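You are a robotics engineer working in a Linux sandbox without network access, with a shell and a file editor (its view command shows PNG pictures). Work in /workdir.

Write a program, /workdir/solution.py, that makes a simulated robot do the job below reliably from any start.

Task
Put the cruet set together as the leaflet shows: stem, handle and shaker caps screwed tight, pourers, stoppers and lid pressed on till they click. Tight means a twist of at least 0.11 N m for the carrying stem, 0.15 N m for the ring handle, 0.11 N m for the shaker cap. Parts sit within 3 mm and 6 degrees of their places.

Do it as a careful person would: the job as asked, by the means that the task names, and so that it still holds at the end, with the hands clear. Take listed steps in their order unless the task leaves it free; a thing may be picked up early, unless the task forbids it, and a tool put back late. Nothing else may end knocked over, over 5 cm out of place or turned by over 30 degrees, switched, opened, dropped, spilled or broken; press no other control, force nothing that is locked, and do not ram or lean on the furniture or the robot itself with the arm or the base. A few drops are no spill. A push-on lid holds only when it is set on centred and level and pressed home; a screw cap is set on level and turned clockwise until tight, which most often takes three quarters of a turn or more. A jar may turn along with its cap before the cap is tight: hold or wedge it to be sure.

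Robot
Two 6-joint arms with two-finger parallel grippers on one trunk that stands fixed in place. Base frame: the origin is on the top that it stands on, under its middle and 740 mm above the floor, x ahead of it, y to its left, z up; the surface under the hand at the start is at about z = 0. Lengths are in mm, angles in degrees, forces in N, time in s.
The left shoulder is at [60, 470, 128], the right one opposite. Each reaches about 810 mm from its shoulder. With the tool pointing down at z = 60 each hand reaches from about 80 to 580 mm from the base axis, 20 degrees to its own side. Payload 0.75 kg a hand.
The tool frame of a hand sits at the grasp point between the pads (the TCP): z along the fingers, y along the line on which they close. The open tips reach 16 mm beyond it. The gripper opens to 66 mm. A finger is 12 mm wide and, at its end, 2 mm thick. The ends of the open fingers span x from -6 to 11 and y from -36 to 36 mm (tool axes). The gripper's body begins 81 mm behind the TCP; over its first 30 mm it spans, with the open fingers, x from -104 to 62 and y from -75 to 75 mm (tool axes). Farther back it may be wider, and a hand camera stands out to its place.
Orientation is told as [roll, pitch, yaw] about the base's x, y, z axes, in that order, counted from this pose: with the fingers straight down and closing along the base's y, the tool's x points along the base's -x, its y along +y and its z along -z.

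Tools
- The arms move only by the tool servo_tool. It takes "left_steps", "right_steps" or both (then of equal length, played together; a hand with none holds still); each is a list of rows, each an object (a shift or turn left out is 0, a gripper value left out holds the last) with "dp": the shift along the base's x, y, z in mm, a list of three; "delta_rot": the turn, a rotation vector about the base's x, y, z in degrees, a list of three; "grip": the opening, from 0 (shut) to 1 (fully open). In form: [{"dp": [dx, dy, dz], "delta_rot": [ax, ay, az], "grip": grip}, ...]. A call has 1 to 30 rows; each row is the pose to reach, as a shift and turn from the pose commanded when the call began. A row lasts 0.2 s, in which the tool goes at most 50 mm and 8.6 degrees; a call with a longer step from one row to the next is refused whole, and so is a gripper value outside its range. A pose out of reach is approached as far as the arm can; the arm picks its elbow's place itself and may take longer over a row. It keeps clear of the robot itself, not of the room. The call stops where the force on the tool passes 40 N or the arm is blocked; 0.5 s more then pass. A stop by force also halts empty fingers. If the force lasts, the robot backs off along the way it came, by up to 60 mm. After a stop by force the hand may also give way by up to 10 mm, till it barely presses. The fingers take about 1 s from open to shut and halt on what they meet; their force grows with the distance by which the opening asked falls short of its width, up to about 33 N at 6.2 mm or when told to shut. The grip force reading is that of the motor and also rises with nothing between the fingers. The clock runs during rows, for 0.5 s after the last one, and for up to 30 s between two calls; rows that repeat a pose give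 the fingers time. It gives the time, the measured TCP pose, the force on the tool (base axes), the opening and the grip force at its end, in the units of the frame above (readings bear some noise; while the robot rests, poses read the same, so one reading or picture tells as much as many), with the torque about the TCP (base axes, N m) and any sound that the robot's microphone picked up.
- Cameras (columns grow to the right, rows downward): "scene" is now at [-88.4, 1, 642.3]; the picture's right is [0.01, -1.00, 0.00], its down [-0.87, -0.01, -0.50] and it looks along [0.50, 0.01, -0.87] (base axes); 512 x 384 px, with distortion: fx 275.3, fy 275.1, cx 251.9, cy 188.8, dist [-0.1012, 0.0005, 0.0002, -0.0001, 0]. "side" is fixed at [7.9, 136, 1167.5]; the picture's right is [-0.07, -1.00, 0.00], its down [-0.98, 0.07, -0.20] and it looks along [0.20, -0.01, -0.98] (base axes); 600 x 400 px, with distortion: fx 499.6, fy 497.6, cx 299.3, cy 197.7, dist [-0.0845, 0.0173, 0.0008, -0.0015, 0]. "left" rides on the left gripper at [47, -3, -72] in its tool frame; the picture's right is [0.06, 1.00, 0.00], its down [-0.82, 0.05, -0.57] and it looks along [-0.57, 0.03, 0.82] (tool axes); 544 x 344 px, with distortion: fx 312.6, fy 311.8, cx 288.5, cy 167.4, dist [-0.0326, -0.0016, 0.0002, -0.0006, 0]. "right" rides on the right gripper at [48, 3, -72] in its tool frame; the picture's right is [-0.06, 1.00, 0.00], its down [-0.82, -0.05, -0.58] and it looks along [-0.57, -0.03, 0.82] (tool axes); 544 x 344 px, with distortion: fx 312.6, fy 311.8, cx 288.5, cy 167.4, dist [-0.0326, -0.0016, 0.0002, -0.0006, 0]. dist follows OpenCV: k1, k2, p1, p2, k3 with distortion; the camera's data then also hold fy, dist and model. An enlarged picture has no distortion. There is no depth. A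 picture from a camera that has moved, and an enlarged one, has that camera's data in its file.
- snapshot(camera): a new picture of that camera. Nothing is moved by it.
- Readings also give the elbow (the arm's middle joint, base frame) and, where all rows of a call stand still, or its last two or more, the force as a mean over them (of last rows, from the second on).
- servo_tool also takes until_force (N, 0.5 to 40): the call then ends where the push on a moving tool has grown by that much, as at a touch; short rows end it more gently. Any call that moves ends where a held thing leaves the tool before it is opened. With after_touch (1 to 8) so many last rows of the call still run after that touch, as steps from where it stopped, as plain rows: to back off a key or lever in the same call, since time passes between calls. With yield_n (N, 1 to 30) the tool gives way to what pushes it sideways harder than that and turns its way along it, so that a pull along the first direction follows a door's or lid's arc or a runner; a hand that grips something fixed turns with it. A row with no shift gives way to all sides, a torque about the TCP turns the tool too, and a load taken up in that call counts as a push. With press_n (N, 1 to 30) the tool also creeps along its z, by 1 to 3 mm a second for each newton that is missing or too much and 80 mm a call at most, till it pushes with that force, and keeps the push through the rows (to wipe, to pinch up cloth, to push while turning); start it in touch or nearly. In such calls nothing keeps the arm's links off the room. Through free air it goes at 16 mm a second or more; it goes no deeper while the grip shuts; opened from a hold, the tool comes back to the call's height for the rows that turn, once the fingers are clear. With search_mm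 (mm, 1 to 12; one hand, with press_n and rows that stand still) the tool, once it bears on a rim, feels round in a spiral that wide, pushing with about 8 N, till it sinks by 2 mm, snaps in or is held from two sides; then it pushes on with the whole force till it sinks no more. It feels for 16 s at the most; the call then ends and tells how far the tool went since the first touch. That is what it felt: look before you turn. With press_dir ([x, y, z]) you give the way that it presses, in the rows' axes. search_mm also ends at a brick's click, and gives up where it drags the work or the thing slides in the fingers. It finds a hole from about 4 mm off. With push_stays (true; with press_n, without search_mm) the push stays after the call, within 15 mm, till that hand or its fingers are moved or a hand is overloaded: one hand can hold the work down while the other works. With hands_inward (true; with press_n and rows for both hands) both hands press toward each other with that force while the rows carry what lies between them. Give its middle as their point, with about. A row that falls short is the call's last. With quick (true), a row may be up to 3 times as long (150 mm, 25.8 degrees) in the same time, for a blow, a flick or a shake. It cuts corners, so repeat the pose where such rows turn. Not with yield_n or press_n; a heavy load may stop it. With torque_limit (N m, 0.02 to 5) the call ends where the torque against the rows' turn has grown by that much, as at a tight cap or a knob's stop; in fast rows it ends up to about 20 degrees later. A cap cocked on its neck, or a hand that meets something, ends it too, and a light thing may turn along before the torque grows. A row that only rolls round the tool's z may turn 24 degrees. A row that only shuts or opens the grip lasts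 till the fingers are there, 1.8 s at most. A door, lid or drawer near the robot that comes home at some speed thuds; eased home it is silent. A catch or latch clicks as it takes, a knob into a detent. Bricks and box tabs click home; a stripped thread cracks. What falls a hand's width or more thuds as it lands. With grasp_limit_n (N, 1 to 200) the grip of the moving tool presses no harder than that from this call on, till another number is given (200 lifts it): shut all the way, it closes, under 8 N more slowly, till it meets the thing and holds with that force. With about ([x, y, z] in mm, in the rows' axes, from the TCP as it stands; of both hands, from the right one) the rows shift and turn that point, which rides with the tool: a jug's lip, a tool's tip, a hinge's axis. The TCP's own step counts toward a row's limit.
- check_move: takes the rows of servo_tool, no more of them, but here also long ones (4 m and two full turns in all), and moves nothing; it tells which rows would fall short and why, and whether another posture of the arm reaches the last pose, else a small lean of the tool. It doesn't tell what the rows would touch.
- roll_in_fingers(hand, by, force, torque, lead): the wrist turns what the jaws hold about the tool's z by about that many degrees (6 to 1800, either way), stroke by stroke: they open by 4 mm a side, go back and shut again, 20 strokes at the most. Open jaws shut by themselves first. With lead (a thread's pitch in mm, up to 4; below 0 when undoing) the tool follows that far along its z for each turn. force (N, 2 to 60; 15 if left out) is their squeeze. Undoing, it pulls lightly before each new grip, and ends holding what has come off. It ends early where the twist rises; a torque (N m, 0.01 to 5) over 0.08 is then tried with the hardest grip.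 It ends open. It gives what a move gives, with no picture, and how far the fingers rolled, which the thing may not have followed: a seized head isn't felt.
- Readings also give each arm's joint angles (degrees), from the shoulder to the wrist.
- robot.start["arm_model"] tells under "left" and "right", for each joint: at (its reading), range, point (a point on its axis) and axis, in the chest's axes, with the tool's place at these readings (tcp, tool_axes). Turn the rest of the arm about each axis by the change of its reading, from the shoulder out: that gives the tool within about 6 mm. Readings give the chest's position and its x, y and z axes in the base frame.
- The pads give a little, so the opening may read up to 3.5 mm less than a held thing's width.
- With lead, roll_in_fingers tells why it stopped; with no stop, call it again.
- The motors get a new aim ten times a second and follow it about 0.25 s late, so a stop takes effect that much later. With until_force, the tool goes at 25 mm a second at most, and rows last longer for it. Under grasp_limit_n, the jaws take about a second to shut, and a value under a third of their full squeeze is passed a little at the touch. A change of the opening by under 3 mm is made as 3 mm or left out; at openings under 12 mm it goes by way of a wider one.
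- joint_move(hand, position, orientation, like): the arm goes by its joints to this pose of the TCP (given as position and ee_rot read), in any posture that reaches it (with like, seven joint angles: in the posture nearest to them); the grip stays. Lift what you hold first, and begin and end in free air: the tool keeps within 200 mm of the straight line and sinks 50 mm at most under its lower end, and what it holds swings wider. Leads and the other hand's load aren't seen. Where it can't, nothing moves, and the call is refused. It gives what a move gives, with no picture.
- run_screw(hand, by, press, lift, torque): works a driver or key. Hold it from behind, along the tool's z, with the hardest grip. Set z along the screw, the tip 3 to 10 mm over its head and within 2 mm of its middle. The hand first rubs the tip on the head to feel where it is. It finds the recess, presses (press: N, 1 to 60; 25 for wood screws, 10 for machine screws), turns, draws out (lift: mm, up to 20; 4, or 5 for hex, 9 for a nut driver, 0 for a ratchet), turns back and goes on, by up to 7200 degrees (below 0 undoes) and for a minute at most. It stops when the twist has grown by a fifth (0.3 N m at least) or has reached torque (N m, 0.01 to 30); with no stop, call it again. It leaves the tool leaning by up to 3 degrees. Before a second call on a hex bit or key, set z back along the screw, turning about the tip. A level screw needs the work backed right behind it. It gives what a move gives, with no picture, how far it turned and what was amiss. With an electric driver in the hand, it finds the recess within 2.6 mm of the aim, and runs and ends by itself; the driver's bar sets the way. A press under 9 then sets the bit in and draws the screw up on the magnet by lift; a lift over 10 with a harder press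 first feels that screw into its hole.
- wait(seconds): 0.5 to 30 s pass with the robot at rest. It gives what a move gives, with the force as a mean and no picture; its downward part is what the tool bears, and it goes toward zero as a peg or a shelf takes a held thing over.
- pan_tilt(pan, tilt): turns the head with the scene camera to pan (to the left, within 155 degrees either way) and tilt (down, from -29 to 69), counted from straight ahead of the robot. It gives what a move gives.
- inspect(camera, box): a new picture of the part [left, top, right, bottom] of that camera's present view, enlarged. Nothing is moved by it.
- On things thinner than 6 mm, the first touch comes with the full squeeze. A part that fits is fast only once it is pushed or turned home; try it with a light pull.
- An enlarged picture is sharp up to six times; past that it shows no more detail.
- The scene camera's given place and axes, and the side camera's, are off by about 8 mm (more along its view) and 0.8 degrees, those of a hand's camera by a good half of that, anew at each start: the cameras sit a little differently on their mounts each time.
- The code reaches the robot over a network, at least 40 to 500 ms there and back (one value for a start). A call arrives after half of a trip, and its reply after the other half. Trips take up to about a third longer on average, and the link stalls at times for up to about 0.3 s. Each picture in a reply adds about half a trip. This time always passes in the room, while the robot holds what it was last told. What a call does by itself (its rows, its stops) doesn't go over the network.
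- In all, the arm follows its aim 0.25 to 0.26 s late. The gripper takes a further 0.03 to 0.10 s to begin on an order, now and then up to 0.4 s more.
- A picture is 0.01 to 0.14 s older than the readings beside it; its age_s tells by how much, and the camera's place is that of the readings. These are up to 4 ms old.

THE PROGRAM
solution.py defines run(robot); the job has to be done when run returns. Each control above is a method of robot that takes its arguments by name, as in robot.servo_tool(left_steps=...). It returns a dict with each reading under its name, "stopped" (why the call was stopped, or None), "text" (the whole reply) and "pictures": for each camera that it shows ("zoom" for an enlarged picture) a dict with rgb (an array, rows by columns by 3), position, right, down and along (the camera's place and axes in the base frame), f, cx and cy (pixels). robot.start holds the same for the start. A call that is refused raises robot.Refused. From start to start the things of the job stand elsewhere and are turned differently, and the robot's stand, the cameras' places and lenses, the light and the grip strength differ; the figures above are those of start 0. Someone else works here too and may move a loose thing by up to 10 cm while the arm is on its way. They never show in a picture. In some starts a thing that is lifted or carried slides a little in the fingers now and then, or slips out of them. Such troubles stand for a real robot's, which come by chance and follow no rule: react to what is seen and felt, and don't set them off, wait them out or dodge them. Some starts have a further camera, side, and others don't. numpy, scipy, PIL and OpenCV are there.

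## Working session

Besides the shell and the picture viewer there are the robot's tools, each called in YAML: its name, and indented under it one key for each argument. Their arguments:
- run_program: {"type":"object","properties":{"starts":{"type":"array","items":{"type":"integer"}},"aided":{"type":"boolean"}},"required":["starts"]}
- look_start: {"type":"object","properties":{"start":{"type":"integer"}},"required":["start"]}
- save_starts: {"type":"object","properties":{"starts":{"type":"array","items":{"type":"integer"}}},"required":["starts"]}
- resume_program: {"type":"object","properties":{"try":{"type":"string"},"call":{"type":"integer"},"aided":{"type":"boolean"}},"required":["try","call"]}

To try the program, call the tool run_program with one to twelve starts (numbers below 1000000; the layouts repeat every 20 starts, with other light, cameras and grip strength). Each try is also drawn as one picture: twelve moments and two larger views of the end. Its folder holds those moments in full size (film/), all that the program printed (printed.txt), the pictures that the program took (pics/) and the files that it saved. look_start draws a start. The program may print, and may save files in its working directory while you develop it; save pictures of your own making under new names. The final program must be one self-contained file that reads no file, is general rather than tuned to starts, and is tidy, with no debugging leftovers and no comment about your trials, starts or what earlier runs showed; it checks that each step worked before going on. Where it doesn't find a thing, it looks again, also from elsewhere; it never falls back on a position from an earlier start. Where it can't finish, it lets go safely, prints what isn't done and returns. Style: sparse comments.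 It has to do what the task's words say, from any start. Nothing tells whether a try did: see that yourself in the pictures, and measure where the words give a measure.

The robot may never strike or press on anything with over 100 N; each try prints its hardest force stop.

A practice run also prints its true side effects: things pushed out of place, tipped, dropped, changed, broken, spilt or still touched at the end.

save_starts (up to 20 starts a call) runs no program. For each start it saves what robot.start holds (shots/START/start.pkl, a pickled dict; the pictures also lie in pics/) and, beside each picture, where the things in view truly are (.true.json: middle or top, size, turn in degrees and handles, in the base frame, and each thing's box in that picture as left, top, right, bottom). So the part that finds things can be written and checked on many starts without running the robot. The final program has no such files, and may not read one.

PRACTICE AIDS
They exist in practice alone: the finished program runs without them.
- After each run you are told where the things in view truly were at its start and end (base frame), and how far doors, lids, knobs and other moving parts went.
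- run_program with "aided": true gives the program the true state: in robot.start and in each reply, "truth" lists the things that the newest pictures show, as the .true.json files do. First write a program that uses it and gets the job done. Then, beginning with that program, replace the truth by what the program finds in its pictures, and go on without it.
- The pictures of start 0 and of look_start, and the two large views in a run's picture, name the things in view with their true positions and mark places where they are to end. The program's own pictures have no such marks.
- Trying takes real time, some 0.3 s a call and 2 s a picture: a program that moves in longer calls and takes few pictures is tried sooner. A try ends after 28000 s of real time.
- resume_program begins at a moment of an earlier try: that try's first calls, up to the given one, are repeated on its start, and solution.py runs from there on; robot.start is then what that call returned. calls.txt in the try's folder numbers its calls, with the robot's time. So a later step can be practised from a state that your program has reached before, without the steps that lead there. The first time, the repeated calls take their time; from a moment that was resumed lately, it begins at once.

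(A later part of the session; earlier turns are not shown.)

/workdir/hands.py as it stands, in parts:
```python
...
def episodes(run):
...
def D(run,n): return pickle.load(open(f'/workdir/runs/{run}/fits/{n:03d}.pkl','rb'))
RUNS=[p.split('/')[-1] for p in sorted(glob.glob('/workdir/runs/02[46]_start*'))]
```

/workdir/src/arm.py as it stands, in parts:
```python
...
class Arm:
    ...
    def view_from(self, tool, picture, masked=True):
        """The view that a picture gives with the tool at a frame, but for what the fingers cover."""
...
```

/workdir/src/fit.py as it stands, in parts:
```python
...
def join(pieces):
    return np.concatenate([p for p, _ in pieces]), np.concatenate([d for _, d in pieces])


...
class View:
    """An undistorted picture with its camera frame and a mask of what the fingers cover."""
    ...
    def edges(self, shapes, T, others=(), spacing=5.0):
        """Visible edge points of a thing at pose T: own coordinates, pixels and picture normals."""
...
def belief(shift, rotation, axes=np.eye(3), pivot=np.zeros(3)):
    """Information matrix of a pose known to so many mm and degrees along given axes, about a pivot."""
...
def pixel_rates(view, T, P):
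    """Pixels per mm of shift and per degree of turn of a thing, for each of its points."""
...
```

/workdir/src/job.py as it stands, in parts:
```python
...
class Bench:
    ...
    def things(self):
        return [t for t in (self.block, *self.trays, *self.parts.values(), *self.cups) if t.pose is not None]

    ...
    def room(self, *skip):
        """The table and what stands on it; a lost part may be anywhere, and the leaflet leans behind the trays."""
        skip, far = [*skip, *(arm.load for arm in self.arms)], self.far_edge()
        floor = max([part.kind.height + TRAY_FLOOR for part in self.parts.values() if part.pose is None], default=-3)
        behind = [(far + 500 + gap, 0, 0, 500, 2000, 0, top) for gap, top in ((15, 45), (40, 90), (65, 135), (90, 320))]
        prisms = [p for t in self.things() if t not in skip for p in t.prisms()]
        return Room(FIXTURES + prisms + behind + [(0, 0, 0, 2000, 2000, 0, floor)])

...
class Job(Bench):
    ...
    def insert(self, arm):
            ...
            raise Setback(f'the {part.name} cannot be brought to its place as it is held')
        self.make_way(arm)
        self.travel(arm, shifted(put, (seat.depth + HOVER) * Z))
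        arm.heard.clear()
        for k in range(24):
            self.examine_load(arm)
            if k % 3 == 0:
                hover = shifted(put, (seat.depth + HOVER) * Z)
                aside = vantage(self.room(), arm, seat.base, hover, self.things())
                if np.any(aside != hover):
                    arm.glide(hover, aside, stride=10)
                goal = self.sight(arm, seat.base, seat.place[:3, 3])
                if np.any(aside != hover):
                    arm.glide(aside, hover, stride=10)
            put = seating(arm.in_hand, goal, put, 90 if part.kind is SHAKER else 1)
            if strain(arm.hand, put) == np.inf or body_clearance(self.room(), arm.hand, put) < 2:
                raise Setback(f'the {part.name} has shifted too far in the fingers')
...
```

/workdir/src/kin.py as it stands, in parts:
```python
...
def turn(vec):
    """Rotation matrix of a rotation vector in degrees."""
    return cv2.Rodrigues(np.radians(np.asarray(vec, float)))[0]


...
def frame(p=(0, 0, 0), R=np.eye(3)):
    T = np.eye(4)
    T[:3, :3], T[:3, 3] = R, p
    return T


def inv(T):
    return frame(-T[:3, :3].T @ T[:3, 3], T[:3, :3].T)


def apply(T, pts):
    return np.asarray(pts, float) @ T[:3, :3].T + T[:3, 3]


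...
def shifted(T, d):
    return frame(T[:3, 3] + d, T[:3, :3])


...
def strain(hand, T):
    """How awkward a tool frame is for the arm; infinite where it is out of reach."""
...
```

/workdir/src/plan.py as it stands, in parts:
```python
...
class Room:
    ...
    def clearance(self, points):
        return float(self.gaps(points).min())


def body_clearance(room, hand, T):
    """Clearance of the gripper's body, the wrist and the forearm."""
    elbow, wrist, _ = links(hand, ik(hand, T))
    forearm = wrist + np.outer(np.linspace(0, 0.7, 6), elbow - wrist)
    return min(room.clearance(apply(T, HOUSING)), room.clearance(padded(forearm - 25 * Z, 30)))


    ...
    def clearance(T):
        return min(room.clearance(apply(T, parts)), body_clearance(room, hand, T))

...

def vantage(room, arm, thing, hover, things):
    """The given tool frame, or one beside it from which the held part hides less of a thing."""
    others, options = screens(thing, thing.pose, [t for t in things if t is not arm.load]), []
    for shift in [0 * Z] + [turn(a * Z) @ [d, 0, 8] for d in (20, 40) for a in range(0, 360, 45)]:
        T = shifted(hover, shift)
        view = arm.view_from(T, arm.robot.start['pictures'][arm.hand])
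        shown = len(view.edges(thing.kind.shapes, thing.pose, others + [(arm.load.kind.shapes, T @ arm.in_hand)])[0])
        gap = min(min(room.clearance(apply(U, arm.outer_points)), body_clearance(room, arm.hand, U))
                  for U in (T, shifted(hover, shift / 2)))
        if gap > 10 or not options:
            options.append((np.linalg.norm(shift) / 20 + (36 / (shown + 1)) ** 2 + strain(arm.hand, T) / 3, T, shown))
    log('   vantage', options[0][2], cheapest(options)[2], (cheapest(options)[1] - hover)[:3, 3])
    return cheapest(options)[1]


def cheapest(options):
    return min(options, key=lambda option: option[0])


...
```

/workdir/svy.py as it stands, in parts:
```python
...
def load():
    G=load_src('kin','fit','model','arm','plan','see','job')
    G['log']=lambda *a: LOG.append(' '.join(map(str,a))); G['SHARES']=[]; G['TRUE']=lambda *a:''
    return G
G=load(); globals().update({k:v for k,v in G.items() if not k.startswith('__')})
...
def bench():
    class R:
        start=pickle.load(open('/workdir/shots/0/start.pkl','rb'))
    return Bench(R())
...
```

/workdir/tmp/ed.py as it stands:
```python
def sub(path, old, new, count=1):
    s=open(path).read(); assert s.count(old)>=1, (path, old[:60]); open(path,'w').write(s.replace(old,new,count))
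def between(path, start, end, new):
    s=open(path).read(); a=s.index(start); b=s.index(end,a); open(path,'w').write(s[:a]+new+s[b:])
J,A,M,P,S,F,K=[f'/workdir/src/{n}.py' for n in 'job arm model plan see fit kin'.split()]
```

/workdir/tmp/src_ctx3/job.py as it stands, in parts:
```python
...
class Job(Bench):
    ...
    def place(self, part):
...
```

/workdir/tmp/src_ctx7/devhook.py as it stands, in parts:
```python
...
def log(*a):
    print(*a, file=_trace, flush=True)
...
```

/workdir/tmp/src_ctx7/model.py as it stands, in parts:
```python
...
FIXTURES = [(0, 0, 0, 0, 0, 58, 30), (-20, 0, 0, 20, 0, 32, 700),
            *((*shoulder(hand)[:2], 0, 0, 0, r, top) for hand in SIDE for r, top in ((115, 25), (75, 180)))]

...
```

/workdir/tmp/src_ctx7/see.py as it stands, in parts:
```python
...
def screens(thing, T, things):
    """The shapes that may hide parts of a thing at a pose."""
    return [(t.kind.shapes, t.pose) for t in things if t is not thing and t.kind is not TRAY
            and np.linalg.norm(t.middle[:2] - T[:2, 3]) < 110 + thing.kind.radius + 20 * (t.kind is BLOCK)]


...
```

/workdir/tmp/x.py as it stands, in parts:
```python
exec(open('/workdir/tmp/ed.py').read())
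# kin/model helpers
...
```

```bash
cd /workdir && cat > tmp/e.py <<'E'
exec(open('/workdir/tmp/ed.py').read())
sub(M,"((115, 25), (75, 180))","((115, 25), (98, 190))")
between(P,"def vantage(","def cheapest",'''def doubt(view, thing, point, others):
    """By how many mm a fit to a view leaves the place of a point on a thing uncertain."""
    P, _, normal = view.edges(thing.kind.shapes, thing.pose, others)
    if len(P) < 20:
        return 9.0
    J = (pixel_rates(view, thing.pose @ frame(point), P - point) * normal[..., None]).sum(1)
    information = belief([6, 6, 2], [0.6, 0.6, 8]) + J.T @ J * min(0.2, 12 / len(P))
    return float(np.sqrt(np.trace(np.linalg.inv(information)[:2, :2])))


def vantage(room, arm, seat, hover, things):
    """The given tool frame, or one beside it from which a seat is seen better past the held part."""
    base, options = seat.base, []
    others = screens(base, base.pose, [t for t in things if t is not arm.load])
    for shift in [0 * Z] + [turn(a * Z) @ [d, 0, 8] for d in (20, 40, 60) for a in range(0, 360, 45)]:
        T = shifted(hover, shift)
        gap = min(min(room.clearance(apply(U, arm.outer_points)), body_clearance(room, arm.hand, U))
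                  for U in (T, shifted(hover, shift / 3), shifted(hover, shift / 1.5)))
        if gap > 10 or not options:
            view = arm.view_from(T, arm.robot.start['pictures'][arm.hand])
            error = doubt(view, base, seat.place[:3, 3], others + [(arm.load.kind.shapes, T @ arm.in_hand)])
            options.append((error ** 2 + (np.linalg.norm(shift) / 110) ** 2 + 0.08 * shift.any() + strain(arm.hand, T) / 12, T, error))
    log('   vantage', round(options[0][2], 2), round(cheapest(options)[2], 2), (cheapest(options)[1] - hover)[:3, 3])
    return cheapest(options)[1]


''')
sub(J,"vantage(self.room(), arm, seat.base, hover, self.things())","vantage(self.room(), arm, seat, hover, self.things())")
E
python3 - < tmp/e.py; cat > tmp/c.py <<'E'
from svy import *
from hands import *
np.set_printoptions(precision=1,suppress=True,linewidth=200)
import collections
def loadfit(run,n):
    d=D(run,n)
    v=View(dict(rgb=cv2.imdecode(d['jpg'],1),f=d['f'],cx=d['centre'][0]+.5,cy=d['centre'][1]+.5),d['camera']); v.covered=cv2.imdecode(d['covered'],0)
    d['view']=v; d['K']=G[d['kind'][0]]; d['screen']=[(G[k].shapes,T) for k,T in d['others']]; return d
b=bench(); tab=collections.defaultdict(list)
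for run in RUNS:
    for e in episodes(run):
        d=loadfit(run,e['base'][0]); seat=b.parts[e['name']].seat; seat.base.pose=d['pose']; v=d['view']
        s=doubt(v,seat.base,seat.place[:3,3],d['screen'])
        tab[e['kind'].split('_')[-1]].append((s,e['pecks'],np.hypot(*e['off'][:2]) if 'off' in e else 9,v.f))
for k,v in tab.items():
    v=sorted(v); print(k,'f',int(np.median([x[3] for x in v])),' '.join(f'{s:.1f}:{p}' for s,p,o,f in v))
E
python3 - < tmp/c.py
```

```text
STEM f 321 0.4:4 0.4:1 0.4:2 0.4:1 0.4:2 0.5:1 0.5:1 0.5:1 0.5:1 0.5:4 0.6:2 0.6:1 0.7:1 0.7:4 0.7:1 0.8:1 0.8:1 0.9:2 0.9:4 0.9:3 0.9:1 0.9:2 0.9:1 1.1:2
OIL f 305 0.4:1 0.4:7 0.4:1 0.4:1 0.5:1 0.6:2 0.6:5 0.6:1 0.6:1 0.6:1 0.7:36 0.8:1 0.9:2 0.9:2 0.9:1 0.9:16 0.9:1 0.9:3 0.9:72 1.0:1 1.0:1 1.0:4 1.0:1 1.0:1 1.0:1
VINEGAR f 320 0.4:1 0.4:1 0.4:1 0.4:1 0.4:1 0.4:2 0.5:1 0.5:1 0.5:1 0.5:1 0.5:1 0.5:2 0.6:1 0.6:1 0.6:1 0.6:1 0.7:1 0.7:3 0.8:1 0.8:1 0.9:1 0.9:3 0.9:1 1.0:1
POURER f 695 0.1:2 0.1:8 0.2:8 0.2:1 0.2:2 0.2:1 0.2:2 0.2:1 0.2:1 0.2:2 0.2:1 0.2:2 0.2:1 0.2:1 0.2:1 0.2:1 0.2:1 0.2:1 0.2:1 0.2:8 0.3:1 0.3:2 0.3:8 0.3:1 0.3:1 0.3:1 0.3:1 0.3:2 0.3:1 0.3:5 0.3:2 0.3:1 0.3:1 0.3:1 0.3:1 0.3:1 0.3:1 0.3:1 0.3:1 0.3:2 0.3:1 0.3:4 0.3:1 0.3:1 0.4:3 0.4:1
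STOPPER f 882 0.2:2 0.2:1 0.2:3 0.2:1 0.2:2 0.2:2 0.2:4 0.2:1 0.2:1 0.2:2 0.3:3 0.3:1 0.3:3 0.3:2 0.3:1 0.3:12 0.3:13 0.3:5 0.3:7 0.3:1 0.3:3 0.3:7 0.3:1 0.3:1 0.3:2 0.3:8 0.3:3 0.3:1 0.3:5 0.3:2 0.3:4 0.3:7 0.3:1 0.3:2 0.3:5 0.3:1 0.3:2 0.3:2 0.4:7 0.4:2 0.4:8 0.4:1 0.4:1 0.5:1
SHAKER f 421 0.3:4 0.3:2 0.3:1 0.3:1 0.3:1 0.3:1 0.3:1 0.3:1 0.3:3 0.3:1 0.3:2 0.3:1 0.3:1 0.3:1 0.3:5 0.3:1 0.3:1 0.3:1 0.3:1 0.3:3 0.3:1 0.3:2 0.3:2 0.3:1 0.3:3 0.4:2 0.4:2 0.4:1 0.4:2 0.4:16 0.4:1 0.4:1 0.5:1 0.5:1 0.5:10 0.6:1 0.6:1 0.6:5 0.6:1 0.7:1 0.8:1 1.0:2 1.1:11
CAP f 713 0.1:1 0.1:2 0.1:1 0.1:1 0.2:1 0.2:1 0.2:2 0.2:1 0.2:1 0.2:1 0.2:5 0.2:1 0.2:3 0.2:2 0.2:1 0.2:1 0.2:1 0.2:1 0.2:1 0.2:1 0.2:1 0.2:1 0.2:2 0.2:1 0.2:1 0.2:1 0.2:1 0.2:1 0.2:1 0.2:1 0.2:1 0.2:1 0.2:1 0.2:1 0.2:1 0.2:5 0.2:1 0.2:5 0.2:1 0.2:1
POT f 324 0.3:1 0.4:1 0.4:4 0.4:2 0.4:1 0.4:2 0.4:1 0.4:2 0.4:2 0.4:1 0.4:1 0.5:2 0.5:2 0.5:1 0.5:4 0.6:7 0.6:1 0.6:3 0.7:1 1.2:1
LID f 820 0.1:2 0.1:1 0.1:1 0.1:1 0.1:1 0.1:1 0.2:1 0.2:1 0.2:1 0.2:1 0.2:1 0.2:1 0.2:1 0.2:1 0.2:1 0.2:1 0.2:1 0.2:1 0.2:1 0.2:1
RING f 875 0.1:5 0.2:2 0.3:1 0.3:1 0.3:2 0.3:1 0.3:1 0.3:1 0.3:24 0.4:2 0.4:1 0.4:1 0.4:8 0.4:1 0.4:1 0.4:1 0.5:2 0.5:2 0.6:1 0.6:1
```

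```bash
cd /workdir && wc -l src/*.py
```

```text
   191 src/arm.py
   107 src/devhook.py
   284 src/fit.py
   696 src/job.py
   155 src/kin.py
   169 src/model.py
   202 src/plan.py
   210 src/see.py
  2014 total
```

```bash
cd /workdir && cat src/job.py
```

```text
# ---------------------------------------------------------------- keeping track of the table

STEPS = [  # part, kind, tint, base; its height on the base when home, and when it first meets the mouth
    ('stem', STEM, 'steel', 'block', BLOCK_TOP, 46.0),
    ('oil cruet', OIL, 'green', 'block', POCKET_FLOOR, BLOCK_TOP),
    ('vinegar cruet', VINEGAR, 'red', 'block', POCKET_FLOOR, BLOCK_TOP),
    ('oil pourer', OIL_POURER, 'green', 'oil cruet', 93.0, 105.0),
    ('vinegar pourer', VINEGAR_POURER, 'red', 'vinegar cruet', 80.0, 92.0),
    ('oil stopper', OIL_STOPPER, 'green', 'oil pourer', 23.1, 37.3),
    ('vinegar stopper', VINEGAR_STOPPER, 'red', 'vinegar pourer', 23.1, 37.3),
    ('salt shaker', SHAKER, 'white', 'block', POCKET_FLOOR, BLOCK_TOP),
    ('pepper shaker', SHAKER, 'black', 'block', POCKET_FLOOR, BLOCK_TOP),
    ('salt cap', CAP, 'grey', 'salt shaker', 52.5, 62.0),
    ('pepper cap', CAP, 'grey', 'pepper shaker', 52.5, 62.0),
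    ('pot', POT, 'blue', 'block', POCKET_FLOOR, BLOCK_TOP),
    ('lid', LID, 'wood', 'pot', 62.0, 70.0),
    ('ring', RING, 'steel', 'stem', 120.0, 130.0)]
THREADS = {STEM: (1440, 0.11), CAP: (540, 0.11), RING: (1440, 0.15)}  # length in degrees, twist when tight
PUSH_FITS = (*POURERS, *STOPPERS, LID)
HOVER = 24


class Seat:
    """Where a part belongs on its base, and how deep it goes in or on from the first touch."""

    def __init__(self, base, place, depth):
        self.base, self.place, self.depth = base, place, depth

    @property
    def pose(self):
        return self.base.pose @ self.place


class Bench:
    """The things on the table as last seen, and the cameras and arms that look at them."""

    def __init__(self, robot):
        self.robot = robot
        self.arms = [Arm(robot, hand) for hand in SIDE]
        self.head_error = np.eye(4)
        self.block = Thing('block', BLOCK, 'wood')
        self.trays = [Thing('tray', TRAY, 'white') for _ in SIDE]
        self.cups = [Thing('cup', CUP, 'pale') for _ in SIDE]
        self.parts = {}
        for name, kind, tint, base, height, mouth in STEPS:
            part = self.parts[name] = Thing(name, kind, tint)
            part.seat = Seat(self.parts.get(base, self.block), frame([*SEATS.get(name, (0, 0)), height]), mouth - height)

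    def things(self):
        return [t for t in (self.block, *self.trays, *self.parts.values(), *self.cups) if t.pose is not None]

    def move_block(self, T):
        self.block.pose = T
        for part in self.parts.values():
            if part.base:
                part.pose = part.base.pose @ part.place

    def far_edge(self):
        return max([apply(t.pose, sheet(*(BLOCK_HALF if t is self.block else TRAY_HALF), 0))[:, 0].max()
                    for t in self.things() if t.kind in (BLOCK, TRAY)], default=480.0)

    def room(self, *skip):
        """The table and what stands on it; a lost part may be anywhere, and the leaflet leans behind the trays."""
        skip, far = [*skip, *(arm.load for arm in self.arms)], self.far_edge()
        floor = max([part.kind.height + TRAY_FLOOR for part in self.parts.values() if part.pose is None], default=-3)
        behind = [(far + 500 + gap, 0, 0, 500, 2000, 0, top) for gap, top in ((15, 45), (40, 90), (65, 135), (90, 320))]
        prisms = [p for t in self.things() if t not in skip for p in t.prisms()]
        return Room(FIXTURES + prisms + behind + [(0, 0, 0, 2000, 2000, 0, floor)])

    def travel(self, arm, T):
        arm.anchor()
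        arm.follow(route(self.room(), arm, T))

    def park(self, *arms):
        for arm in arms:
            state = state_of(arm.pose)
            lean = np.clip(state[5], -25, 25) if arm.load else 0
            T = frame_of([250, 540 * SIDE[arm.hand], 240, 20 * SIDE[arm.hand], 0, lean])
            if np.linalg.norm(state[:3] - T[:3, 3]) > 35:
                self.travel(arm, T)

    def make_way(self, arm):
        self.park(*(other for other in self.arms if other is not arm))

    def overview(self):
        self.park(*self.arms)
        view = panorama(self.robot)
        view.camera = self.head_error @ view.camera
        return view

    def survey(self, view):
        """Checks in the head camera's view that everything is where it was, and seeks what is not."""
        finder = Finder(view)
        for thing in (self.block, *self.trays):
            fit, poses = Fit(None, 0.0, 0), stances(thing.kind, False)
            if thing.pose is not None:
                fit = finder.judge(thing, thing.pose, 8, self.things())
                poses = [T for T in poses if thing is not self.block or T[:3, 0] @ thing.pose[:3, 0] > 0]
            if fit.share < 0.7:
                fit = max(fit, finder.locate(thing, poses, (50, -480), (520, 480)), key=lambda f: f.share)
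            log('   survey', thing.name, round(fit.share, 2))
            if fit.share > 0.3:
                thing.pose = view.on_table(fit.pose)
                finder.accept(thing)
            elif thing is self.block:
                raise Setback('the block is not to be seen')
        self.move_block(self.block.pose)
        missing, held = [], [arm.load for arm in self.arms]
        for part in sorted(self.parts.values(), key=lambda p: (list(TINTS).index(p.tint), -p.kind.height)):
            if part not in held:
                fit = Fit(None, 0.0, 0) if part.pose is None else finder.judge(part, part.pose, 3, self.things())
                SHARES.append(f'{part.name[:3]}{part.name.split()[-1][:2]}={fit.share:.2f}')  # dev
                if fit.share < SEEN:
                    missing.append(part)
                    continue
                if not part.base:
                    part.pose = shifted(rested(part.kind, fit.pose), (part.pose - fit.pose)[2, 3] * Z)
                finder.accept(part)
        log('   survey', *SHARES); SHARES.clear()
        self.seek(finder, missing, (0, -560), (self.far_edge() + 30, 560))
        for cup, tray in zip(self.cups, self.trays):
            if tray.pose is not None:
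                fit = finder.locate(cup, stances(CUP, False), tray.pose[:2, 3] - 90, tray.pose[:2, 3] + 90)
                cup.pose = rested(CUP, fit.pose) if fit.share > 0.55 else None
                log('   survey cup', round(fit.share, 2), fit.pose is not None and apply(inv(tray.pose), fit.pose[:3, 3]))

    def seek(self, finder, missing, low, high):
        """Searches for parts between two corners: first for sure matches, then for doubtful and toppled ones."""
        for least in (SURE, SEEN + 0.05):
            for part in sorted(missing, key=lambda part: part.done):
                if part not in finder.known and (least == SURE or not part.done):
                    fits = [finder.locate(part, stances(part.kind, part.kind in TIPPY or least < SURE), low, high)]
                    fits += [finder.judge(part, shifted(part.seat.pose @ T, k * part.seat.depth * Z), 3)
                             for T in stances(part.kind, False) for k in (0, 0.4, 0.8) if part.held_before]
                    fit = max(fits, key=lambda f: f.share)
                    log('   seek', part.name, round(fit.share, 2), fit.pose is not None and (fit.pose[:3, 3], fit.pose[:3, 2]), TRUE(part, fit.pose))
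                    if fit.share > least:
                        part.pose, part.base, part.done = rested(part.kind, fit.pose), None, False
                        finder.accept(part)

    def look_around(self, part):
        """Searches the table with the hands' cameras for a part that the head does not see."""
        for x, y in itertools.product((280, 140, 400), (260, -260, 80, -80, 420, -420)):
            arm, target = self.arms[y < 0], np.array([x, y, 0.0])
            T = lookout(self.room(), arm, target, 0, 20, 300)
            if T is not None and arm.load is None:
                self.make_way(arm)
                self.travel(arm, T)
                arm.open_to(66)
                finder = Finder(arm.view(padded(target[None], 130)))
                for thing in self.things():
                    finder.accept(thing)
                self.seek(finder, [part], target[:2] - 130, target[:2] + 130)
                if part.pose is not None:
                    return
        part.not_at.clear()
        raise Setback(f'the {part.name} is not to be found')

    def calibrate(self):
        """Finds each arm's joint offsets, and the block's place, from views of the block in varied postures."""
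        seen, guess, x = [], self.block.pose, np.zeros(15)

        def block_at(x):
            return step_pose(guess, np.r_[x[12:14], 0, 0, 0, x[14]])

        def misfit(x):
            out = [x[:12] / np.tile([1, 0.7, 0.7, 2.5, 2, 3], 2), x[12:] / [8, 8, 1.5]]
            for k, q, camera, pose, weight in seen:
                truly = fk(self.arms[k].hand, q + x[6 * k:6 * k + 6]) @ self.arms[k].mount
                out.append(weight @ pose_gap(camera @ inv(truly) @ block_at(x), pose))
            return np.concatenate(out)

        for k, arm in enumerate(self.arms):
            arm.find_mount()
            arm.open_to(66)
            for posture in ((0, 0, 290), (-70, -20, 260), (-140, 15, 270), (0, -35, 240), (70, 10, 260), (140, 25, 290)):
                T = lookout(self.room(), arm, apply(self.block.pose, BLOCK_TOP * Z), *posture)
                if T is None:
                    continue
                self.travel(arm, T)
                view = arm.view(padded(apply(self.block.pose, BLOCK.points), 25))
                fit = refine([view], BLOCK.shapes, self.block.pose, belief(20, 3), search=35)
                fit = refine([view], BLOCK.shapes, self.block.pose, belief(20, 3), start=fit.pose)
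                if fit.share > SURE and fit.count > 80:
                    spread = np.linalg.inv(fit.information + 1e-6 * np.eye(6)) + np.diag([0.25] * 3 + [0.02] * 3)
                    seen.append((k, ik(arm.hand, arm.read), view.camera, fit.pose,
                                 np.linalg.inv(np.linalg.cholesky(spread))))
                    x = optimize.least_squares(misfit, x, loss='soft_l1', f_scale=1.5).x
                    self.arms[0].offsets, self.arms[1].offsets = x[:6], x[6:12]
                    self.block.pose = block_at(x)
            self.park(arm)
            if sum(entry[0] == k for entry in seen) < 3:
                raise Setback(f'the {arm.hand} camera has too few views of the block')
        log('CALIBRATED', len(seen), x, np.abs(misfit(x)).max(), TRUE(self.block))

    def prepare(self):
        """Finds the things, and brings the arms and the head camera into agreement about them."""
        self.robot.pan_tilt(pan=0, tilt=60)
        view = self.overview()
        self.survey(view)
        before = refine([view], BLOCK.shapes, self.block.pose, belief(12, [1, 1, 8])).pose
        self.calibrate()
        view = self.overview()
        after = refine([view], BLOCK.shapes, before, belief(12, [1, 1, 8]))
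        if after.share < 0.5 or np.linalg.norm(view.project(after.pose[:3, 3]) - view.project(before[:3, 3])) > 2:
            raise Setback('the block was moved while the arms were being calibrated')
        change = self.block.pose @ inv(after.pose)
        self.head_error, view.camera = change @ self.head_error, change @ view.camera
        for thing in (*self.trays, *self.parts.values()):
            thing.pose = None
        self.survey(view)
        first, second = self.parts['salt cap'], self.parts['pepper cap']
        if first.pose is not None and second.pose is not None:
            salt, pepper = (self.parts[name].pose for name in ('salt shaker', 'pepper shaker'))
            if salt is not None and pepper is not None and (first.pose - second.pose)[:3, 3] @ (salt - pepper)[:3, 3] < 0:
                first.pose, second.pose = second.pose, first.pose

    def examine(self, arm, thing, search=10.0, about=None, others=()):
        """Fits a thing that is not in the hand to a new picture, from its pose and from any others given."""
        kind, guesses = thing.kind, []
        if kind is RING and not stance(thing.pose):
            others = [thing.pose @ standing([0, 0, 0], yaw) for yaw in (-32, -16, 16, 32)]
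        for T in (thing.pose, *others):
            pivot = (apply(T, kind.height / 2 * Z) if about is None else about) - T[:3, 3]
            tilt = 0.5 if abs(T[2, 2]) > 0.97 else 4
            guesses.append((T, belief([6, 6, 1.5 if thing.base else 2.5], [tilt, tilt, 8 + 2 * tilt], pivot=pivot)))
        view = arm.view(padded(apply(thing.pose, kind.points), search + 3))
        return best_fit(view, kind, guesses, screens(thing, thing.pose, self.things()), search)

    def examine_load(self, arm):
        """Fits the held thing to a new picture; it may have slid or swung between the pads."""
        part = arm.load
        view = arm.view(padded(apply(part.pose, part.kind.points), 8))
        tool = arm.pose
        T = tool @ arm.in_hand
        prior = belief([3, 0.4, 3], [0.8, 4, 1.5], tool[:3, :3], apply(tool, PAD) - T[:3, 3])
        fit = best_fit(view, part.kind, [(T, prior)], (), 7)
        if fit.share > SEEN:
            arm.in_hand, part.pose = inv(tool) @ fit.pose, fit.pose

    def sight(self, arm, thing, point, search=7.0):
        """Where a point of the set truly is, as a frame; the whole set is then taken to be shifted alike."""
        fit = self.examine(arm, thing, search, about=apply(thing.pose, point))
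        if fit.share < SEEN:
            raise Setback(f'the {thing.name} is not where it was seen')
        found = standing(apply(fit.pose, point), bearing(fit.pose[:, 0]))
        T = shifted(self.block.pose, (found[:3, 3] - apply(thing.pose, point)) * [1, 1, 0])
        self.move_block(spun(T, bearing((inv(T) @ found)[:, 0]), found[:3, 3]) if thing is self.block else T)
        return found


# ---------------------------------------------------------------- the job

def is_tight(twists, idle, needed, stopped):
    """Whether the twist has risen well past what is needed; where the pads slip, a smaller margin has to do."""
    if len(twists) < 2:
        return False
    rise = np.array(twists) - np.median(idle + [0.13, 0.13])
    steady = (rise[1:] + rise[:-1]) / 2
    wanted = 0 if stopped else 0.26 - 0.008 * np.sum(steady > 0.06)
    return steady.max() > max(wanted, needed + 0.04) or rise[-1] > 0.35


class Job(Bench):

    def __init__(self, robot):
        super().__init__(robot)
        self.chance, self.setbacks = np.random.default_rng(1), 0
        self.origin = None

    def whim(self):
        """A cost at random, so that a step which has failed is tried another way."""
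        return self.chance.uniform(0, 3 * self.setbacks)

    def best_take(self, room, arm, kind, pose, lean, roll):
        options = []
        for spin, cost in grip_spins(kind, pose):
            grip = grasp(kind, spin, lean, roll)
            T, opening = pose @ grip, pinch(kind, inv(grip))[1] + 2 * PLAY
            options.append((cost + awkwardness(room, arm.hand, T, opening, way_out(kind, pose, T)) + self.whim(), T))
< truncated lines 283-421 >
..., arm, put, clear):
        """Lowers the held part from over the mouth to its seat; if it meets the rim, lifts it clear again.

        A tall part is pressed only lightly, or it would swing between the pads.
        """
        part, depth = arm.load, arm.load.seat.depth
        floor, here = (put @ arm.in_hand)[2, 3], shifted(put, (depth + 4) * Z)
        arm.settle(here, arm.in_hand[:3, 3], (4,) if part.pose[2, 3] < floor + depth + 18 else (9, 4))
        log('   above', (part.pose - put @ arm.in_hand)[:3, 3])
        for height in (depth - 2.5, depth - 5, depth - 7.5, -2):
            arm.glide(here, shifted(put, height * Z), stride=3)
            here, left = shifted(put, height * Z), part.pose[2, 3] - floor
            if left > depth - 2.7 and left - height > (3.2 if part.kind.height > 60 else 4.7):
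                break
        log('   peck', round(height - depth, 1), (part.pose - put @ arm.in_hand)[:3, 3], 'mouth', round(depth, 1))
        if left < (depth - 2.7 if part.kind in THREADS else 5):
            return True
        arm.glide(here, shifted(put, (depth + clear) * Z))
        return False

    def insert(self, arm):
        """Carries the held part over its seat and feels it into the mouth, on a spiral round where that is seen."""
        part, seat = arm.load, arm.load.seat
        self.examine_load(arm)
        cost, put = self.best_put(self.room(), arm, part, arm.in_hand, seat.pose)
        if cost == np.inf:
            self.put_down(arm)
            raise Setback(f'the {part.name} cannot be brought to its place as it is held')
        self.make_way(arm)
        self.travel(arm, shifted(put, (seat.depth + HOVER) * Z))
        arm.heard.clear()
        for k in range(24):
            self.examine_load(arm)
            if k % 3 == 0:
                hover = shifted(put, (seat.depth + HOVER) * Z)
                aside = vantage(self.room(), arm, seat, hover, self.things())
                if np.any(aside != hover):
                    arm.glide(hover, aside, stride=10)
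                goal = self.sight(arm, seat.base, seat.place[:3, 3])
                if np.any(aside != hover):
                    arm.glide(aside, hover, stride=10)
            put = seating(arm.in_hand, goal, put, 90 if part.kind is SHAKER else 1)
            if strain(arm.hand, put) == np.inf or body_clearance(self.room(), arm.hand, put) < 2:
                raise Setback(f'the {part.name} has shifted too far in the fingers')
            nudge = turn((137.5 * k + 50 * self.setbacks) * Z) @ X * (0.55 + 0.05 * self.setbacks) * max(k - 1, 0) ** 0.47
            if self.peck(arm, shifted(put, nudge), HOVER if k % 3 == 2 else 12):
                break
        else:
            raise Setback(f'the {part.name} does not go into its place')
        log('   seated', part.name, 'pecks', k + 1, nudge[:2], part.pose[:3, 3] - goal[:3, 3], part.pose[:3, 2])
        yaw = bearing((inv(seat.pose) @ part.pose)[:, 0]) if part.kind.period else 0
        proud = np.clip(part.pose[2, 3] - goal[2, 3], 0, seat.depth - 3) if part.kind not in VESSELS else 0
        part.base, part.place = seat.base, seat.place @ standing(proud * Z, yaw)
        self.let_go(arm, part, part.kind.width + 2 * PLAY)
        part.snapped = bool(arm.heard & {'snap', 'click'})
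        self.move_block(self.block.pose)
        fit = self.examine(arm, part, search=5)
        off = fit.pose[:3, 3] - goal[:3, 3]
        log('   placed', part.name, round(fit.share, 2), off, TRUE(part, fit.pose), TRUE(seat.base))
        if fit.share > SEEN and (np.hypot(off[0], off[1]) > 5 or off[2] > max(seat.depth / 2, 8)):
            part.pose, part.base = rested(part.kind, fit.pose), None
            raise Setback(f'the {part.name} does not sit in its place')
        if fit.share < SEEN:
            raise Setback(f'the {part.name} is not where it was put')

    def swing(self, room, arm, part, hold, lean):
        """The widest range of headings, from high to low, through which a hand can turn on a part."""
        upright = standing(part.pose[:3, 3])
        best, run = [], []
        for heading in bearing(upright[:3, 3] - shoulder(arm.hand)) + np.arange(150, -151, -10):
            T = upright @ grasp(hold, heading, lean)
            free = (strain(arm.hand, shifted(T, 12 * Z)) < 6 and body_clearance(room, arm.hand, T) > 9
                    and room.clearance(apply(T, finger_points(self.gape(part)))) > 2.5)
            run = run + [heading] if free else []
            best = max(best, run, key=len)
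        return (best[0], best[-1]) if best else (0, 0)

    def gape(self, part):
        return 62 if part.kind is RING else part.kind.width + 2 * PLAY

    def plan_turning(self, part):
        """The arm, its lean, its range of headings for each hold, and the tool frame by which it comes and goes.

        The ring is held by its foot; where that leaves less than a half turn, across its hoop in between.
        """
        room, kind, best = self.room(part), part.kind, (np.inf,)
        for lean, arm in itertools.product((0, -8, 8, -15, 15, -22, 22, -29), self.arms):
            cost = (lean / 5) ** 2 + np.linalg.norm(part.middle - shoulder(arm.hand)) / 200 + self.whim()
            if cost > best[0] or not fits_in_hand(kind, lean):
                continue
            ranges = {kind: self.swing(room, arm, part, kind, lean)}
            (high, low), least = ranges[kind], 40
            width = high - low
            if kind is RING and width < 200:
                top, bottom = ranges[HOOP] = self.swing(room, arm, part, HOOP, lean)
                width, least = min(high - bottom, top - low, top - bottom + 20) - 20, 80
            if width < least:
                continue
            doors = [standing(part.pose[:3, 3]) @ grasp(kind, heading, lean + more)
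                     for heading in np.arange(low, high + 1, 20) for more in (0, -10, -20) if fits_in_hand(kind, lean + more)]
            entry, door = cheapest([(awkwardness(room, arm.hand, T, self.gape(part), way_out(kind, part.pose, T))
                                     + ((state_of(T)[5] - lean) / 12) ** 2, T) for T in doors])
            best = cheapest([best, (cost + 400 / width + entry / 3, arm, lean, ranges, door)])
        if best[0] == np.inf:
            raise Setback(f'neither hand has room to turn the {part.name}')
        log('SCREW', part.name, round(best[0], 1), best[1].hand, best[2], np.round(list(best[3].values())).tolist(), state_of(best[4]))
        return best[1:]

    def screw(self, part):
        """Turns a part in strokes, and in small steps toward the thread's end, till its twist has risen enough."""
        kind, (thread, tight) = part.kind, THREADS[part.kind]
        arm, lean, ranges, door = self.plan_turning(part)

        def tool(height, heading, lean):
            R = turn(heading * Z) @ turn(lean * Y) @ DOWN
            return frame(part.pose[:3, 3] + height * Z - R @ PAD, R)

        def advance(degrees):
            part.place = part.place @ standing([0, 0, 0], -degrees * (kind is RING))
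            part.place[2, 3] = part.seat.place[2, 3] + 4 * max(0, 1 - part.turned / thread)
            self.move_block(self.block.pose)

        def look():
            found = self.sight(arm, part, kind.grip_height * Z)
            advance(-bearing((inv(part.pose) @ found)[:, 0]))
            log('   look', found[:3, 3] - kind.grip_height * Z, round(bearing(found[:, 0])), TRUE(part), TRUE(self.block))

        def shift_to(goal):
            arm.open_to(self.gape(part))
            arm.anchor()
            if arm.play([tool(*(here + (goal - here) * k)) for k in np.linspace(0, 1, 2 + int(max(abs(goal - here)) / 8))]):
                raise Setback(f'the {arm.hand} hand was stopped')
            return goal

        def stroke_from(hold):
            high, low = ranges[hold]
            start = high - (high - bearing(part.pose[:, 0]) - 90 * (hold is HOOP)) % 180 if kind is RING else high
            return low - start, hold, start

        middle, (heading, _, tilt) = np.mean(ranges[kind]), state_of(door)[3:]
        here = entry = np.array([kind.grip_height, middle + wrap(heading - middle), tilt])
        self.make_way(arm)
        self.travel(arm, shifted(door, way_out(kind, part.pose, door)))
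        arm.open_to(min(self.gape(part) + 20, 66))
        look()
        self.descend(arm, part, tool(*here), self.gape(part))
        arm.heard.clear()
        wary, limit = False, max(thread, part.turned) + 400
        while part.turned < limit and not part.done and 'crack' not in arm.heard:
            room_left, hold, start = cheapest(map(stroke_from, ranges))
            if room_left > -10:
                break
            here = shift_to(np.array([hold.grip_height, start, lean]))
            with contextlib.suppress(Setback):
                look()
            if np.linalg.norm(apply(arm.pose, PAD) - apply(tool(*here), PAD)) > 1.2:
                arm.settle(tool(*here), PAD, within=1.0)
            self.grip(arm, part, hold.width)
            while here[1] > ranges[hold][1] + 4 and part.turned < limit and not part.done:
                free = 0 if wary else thread - 70 - part.turned
                step = min(here[1] - ranges[hold][1], max(min(free, 100), 6))
                headings = np.linspace(here[1], here[1] - step, 2 + int(step / 7.5))[1:]
                stop = arm.command([arm.aim_for(tool(here[0], h, lean), force=2) for h in headings], torque_limit=0.3)
                gone = step - wrap(state_of(arm.pose)[3] - headings[-1]) if stop else step
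                here, part.turned = here - [0, gone, 0], part.turned + gone
                advance(gone)
                if not stop:
                    (part.idle if step > 20 else part.twists).append(arm.twist)
                part.done = is_tight(part.twists, part.idle, tight, stop)
                log('   stroke', round(gone), round(part.turned), 'twist', round(arm.twist, 2), apply(arm.pose, PAD) - apply(tool(*here), PAD), stop or '')
                if stop:
                    wary = True
                    break
        here = shift_to(entry)
        self.let_go(arm, part, self.gape(part))
        with contextlib.suppress(Setback):
            look()
        log('TIGHT', round(part.turned), round(100 * np.median(part.idle + [0.13])), round(100 * max(part.twists, default=0)))
        if not part.done:
            raise Setback(f'the {part.name} does not get tight')

    def press(self, part):
        """Presses a part home with the fingertips, harder and harder till it snaps in."""
        kind = part.kind
        top, opening = (23.1, 13) if kind in POURERS else (kind.height, 0)
        room, rise, best = self.room(part), (kind.height - top + 24) * Z, (np.inf,)
        for lean, arm in itertools.product((0, -5, 5, -10, 10, -15, 15, -20, 20, -25, 25), self.arms):
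            for spin in range(0, 360, 15) if (lean / 6) ** 2 < best[0] else ():
                R = turn(spin * Z) @ turn(lean * Y) @ DOWN
                cost = awkwardness(room, arm.hand, frame(apply(part.pose, top * Z) - R @ NAIL, R), opening, rise)
                best = cheapest([best, (cost + (lean / 6) ** 2 + self.whim(), arm, R)])
        if best[0] == np.inf:
            raise Setback(f'neither hand can press on the {part.name}')
        _, arm, R = best
        log('PRESS', part.name, round(best[0], 1), arm.hand, state_of(frame(R=R))[3:])
        self.make_way(arm)
        self.travel(arm, frame(apply(part.pose, top * Z) - R @ NAIL + rise, R))
        arm.open_to(kind.width + 20)
        T = frame(self.sight(arm, part, top * Z)[:3, 3] - R @ NAIL, R)
        arm.open_to(opening)
        above = shifted(T, rise - 19 * Z)
        arm.settle(above, NAIL, [7], within=1.0)
        arm.heard.clear()
        arm.glide(above, T)
        for force in range(5, 60, 5):
            stop = arm.command([arm.aim_for(T, force - less) for less in (3, 1.5, 0)])
            log('   press', force, pose_gap(arm.pose, T), arm.reply[arm.hand + '_contact_force'], stop or '', arm.heard or '')
            if stop or arm.heard:
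                break
        if not stop:
            arm.command([arm.aim_for(T, force * share) for share in (0.6, 0.3, 0)])
        arm.glide(T, shifted(T, rise), stride=8)
        if not arm.heard & {'snap', 'click'}:
            raise Setback(f'the {part.name} has not clicked')
        part.snapped, part.place[2, 3] = True, part.seat.place[2, 3]

    def mount(self, part):
        self.survey(self.overview())
        for lost in self.parts.values():
            if lost.pose is None:
                self.look_around(lost)
        if not part.base:
            self.insert(next((arm for arm in self.arms if arm.load), None) or self.fetch(part))
        if part.kind in THREADS:
            self.screw(part)
        if part.kind in PUSH_FITS and not part.snapped:
            self.press(part)
        part.done = True

    def withdraw(self, keep):
        """Takes the hands up and out of the way; what they hold is put back unless it is to be kept."""
        for arm in self.arms:
            if arm.load:
                arm.shut()
            elif arm.width < 56 and arm.reply[arm.hand + '_grip_force'] > 5:
                arm.open_to(arm.width + 2 * PLAY + 1)
            arm.anchor()
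            here = arm.pose
            ways = [rise * Z for rise in (70, 45, 20) if strain(arm.hand, shifted(here, rise * Z)) < np.inf]
            if ways and self.room().clearance(apply(here, finger_points(arm.width)) - 20 * Z) < 25:
                arm.glide(here, shifted(here, ways[0]), stride=10)
            if arm.load and not keep:
                self.put_down(arm)
        self.park(*self.arms)

    def persist(self, step, *arguments):
        """Tries a step several times; tells whether it worked."""
        for self.setbacks in range(7):
            try:
                if self.setbacks:
                    self.withdraw(keep=self.setbacks % 3 > 0)
                step(*arguments)
                return True
            except (Setback, self.robot.Refused) as setback:
                print(f'Setback: {setback}')
                log('SETBACK', setback)
        return False

    def assemble(self):
        """Mounts the parts in their order, till a last look finds them all in place."""
        for _ in range(2 * len(self.parts)):
            if all(part.done for part in self.parts.values()):
                self.persist(lambda: self.survey(self.overview()))
            part = next((part for part in self.parts.values() if not part.done), None)
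            if part: checkpoint(self, part.name.replace(' ', '_'))  # dev
            if part is None or not self.persist(self.mount, part):
                return


def run(robot):
    job = Job(robot)
    if job.persist(job.prepare):
        job.assemble()
    job.persist(job.withdraw, False)
    undone = [name for name, part in job.parts.items() if not part.done]
    print('Not done: ' + ', '.join(undone) if undone else 'The cruet set is put together.')
```

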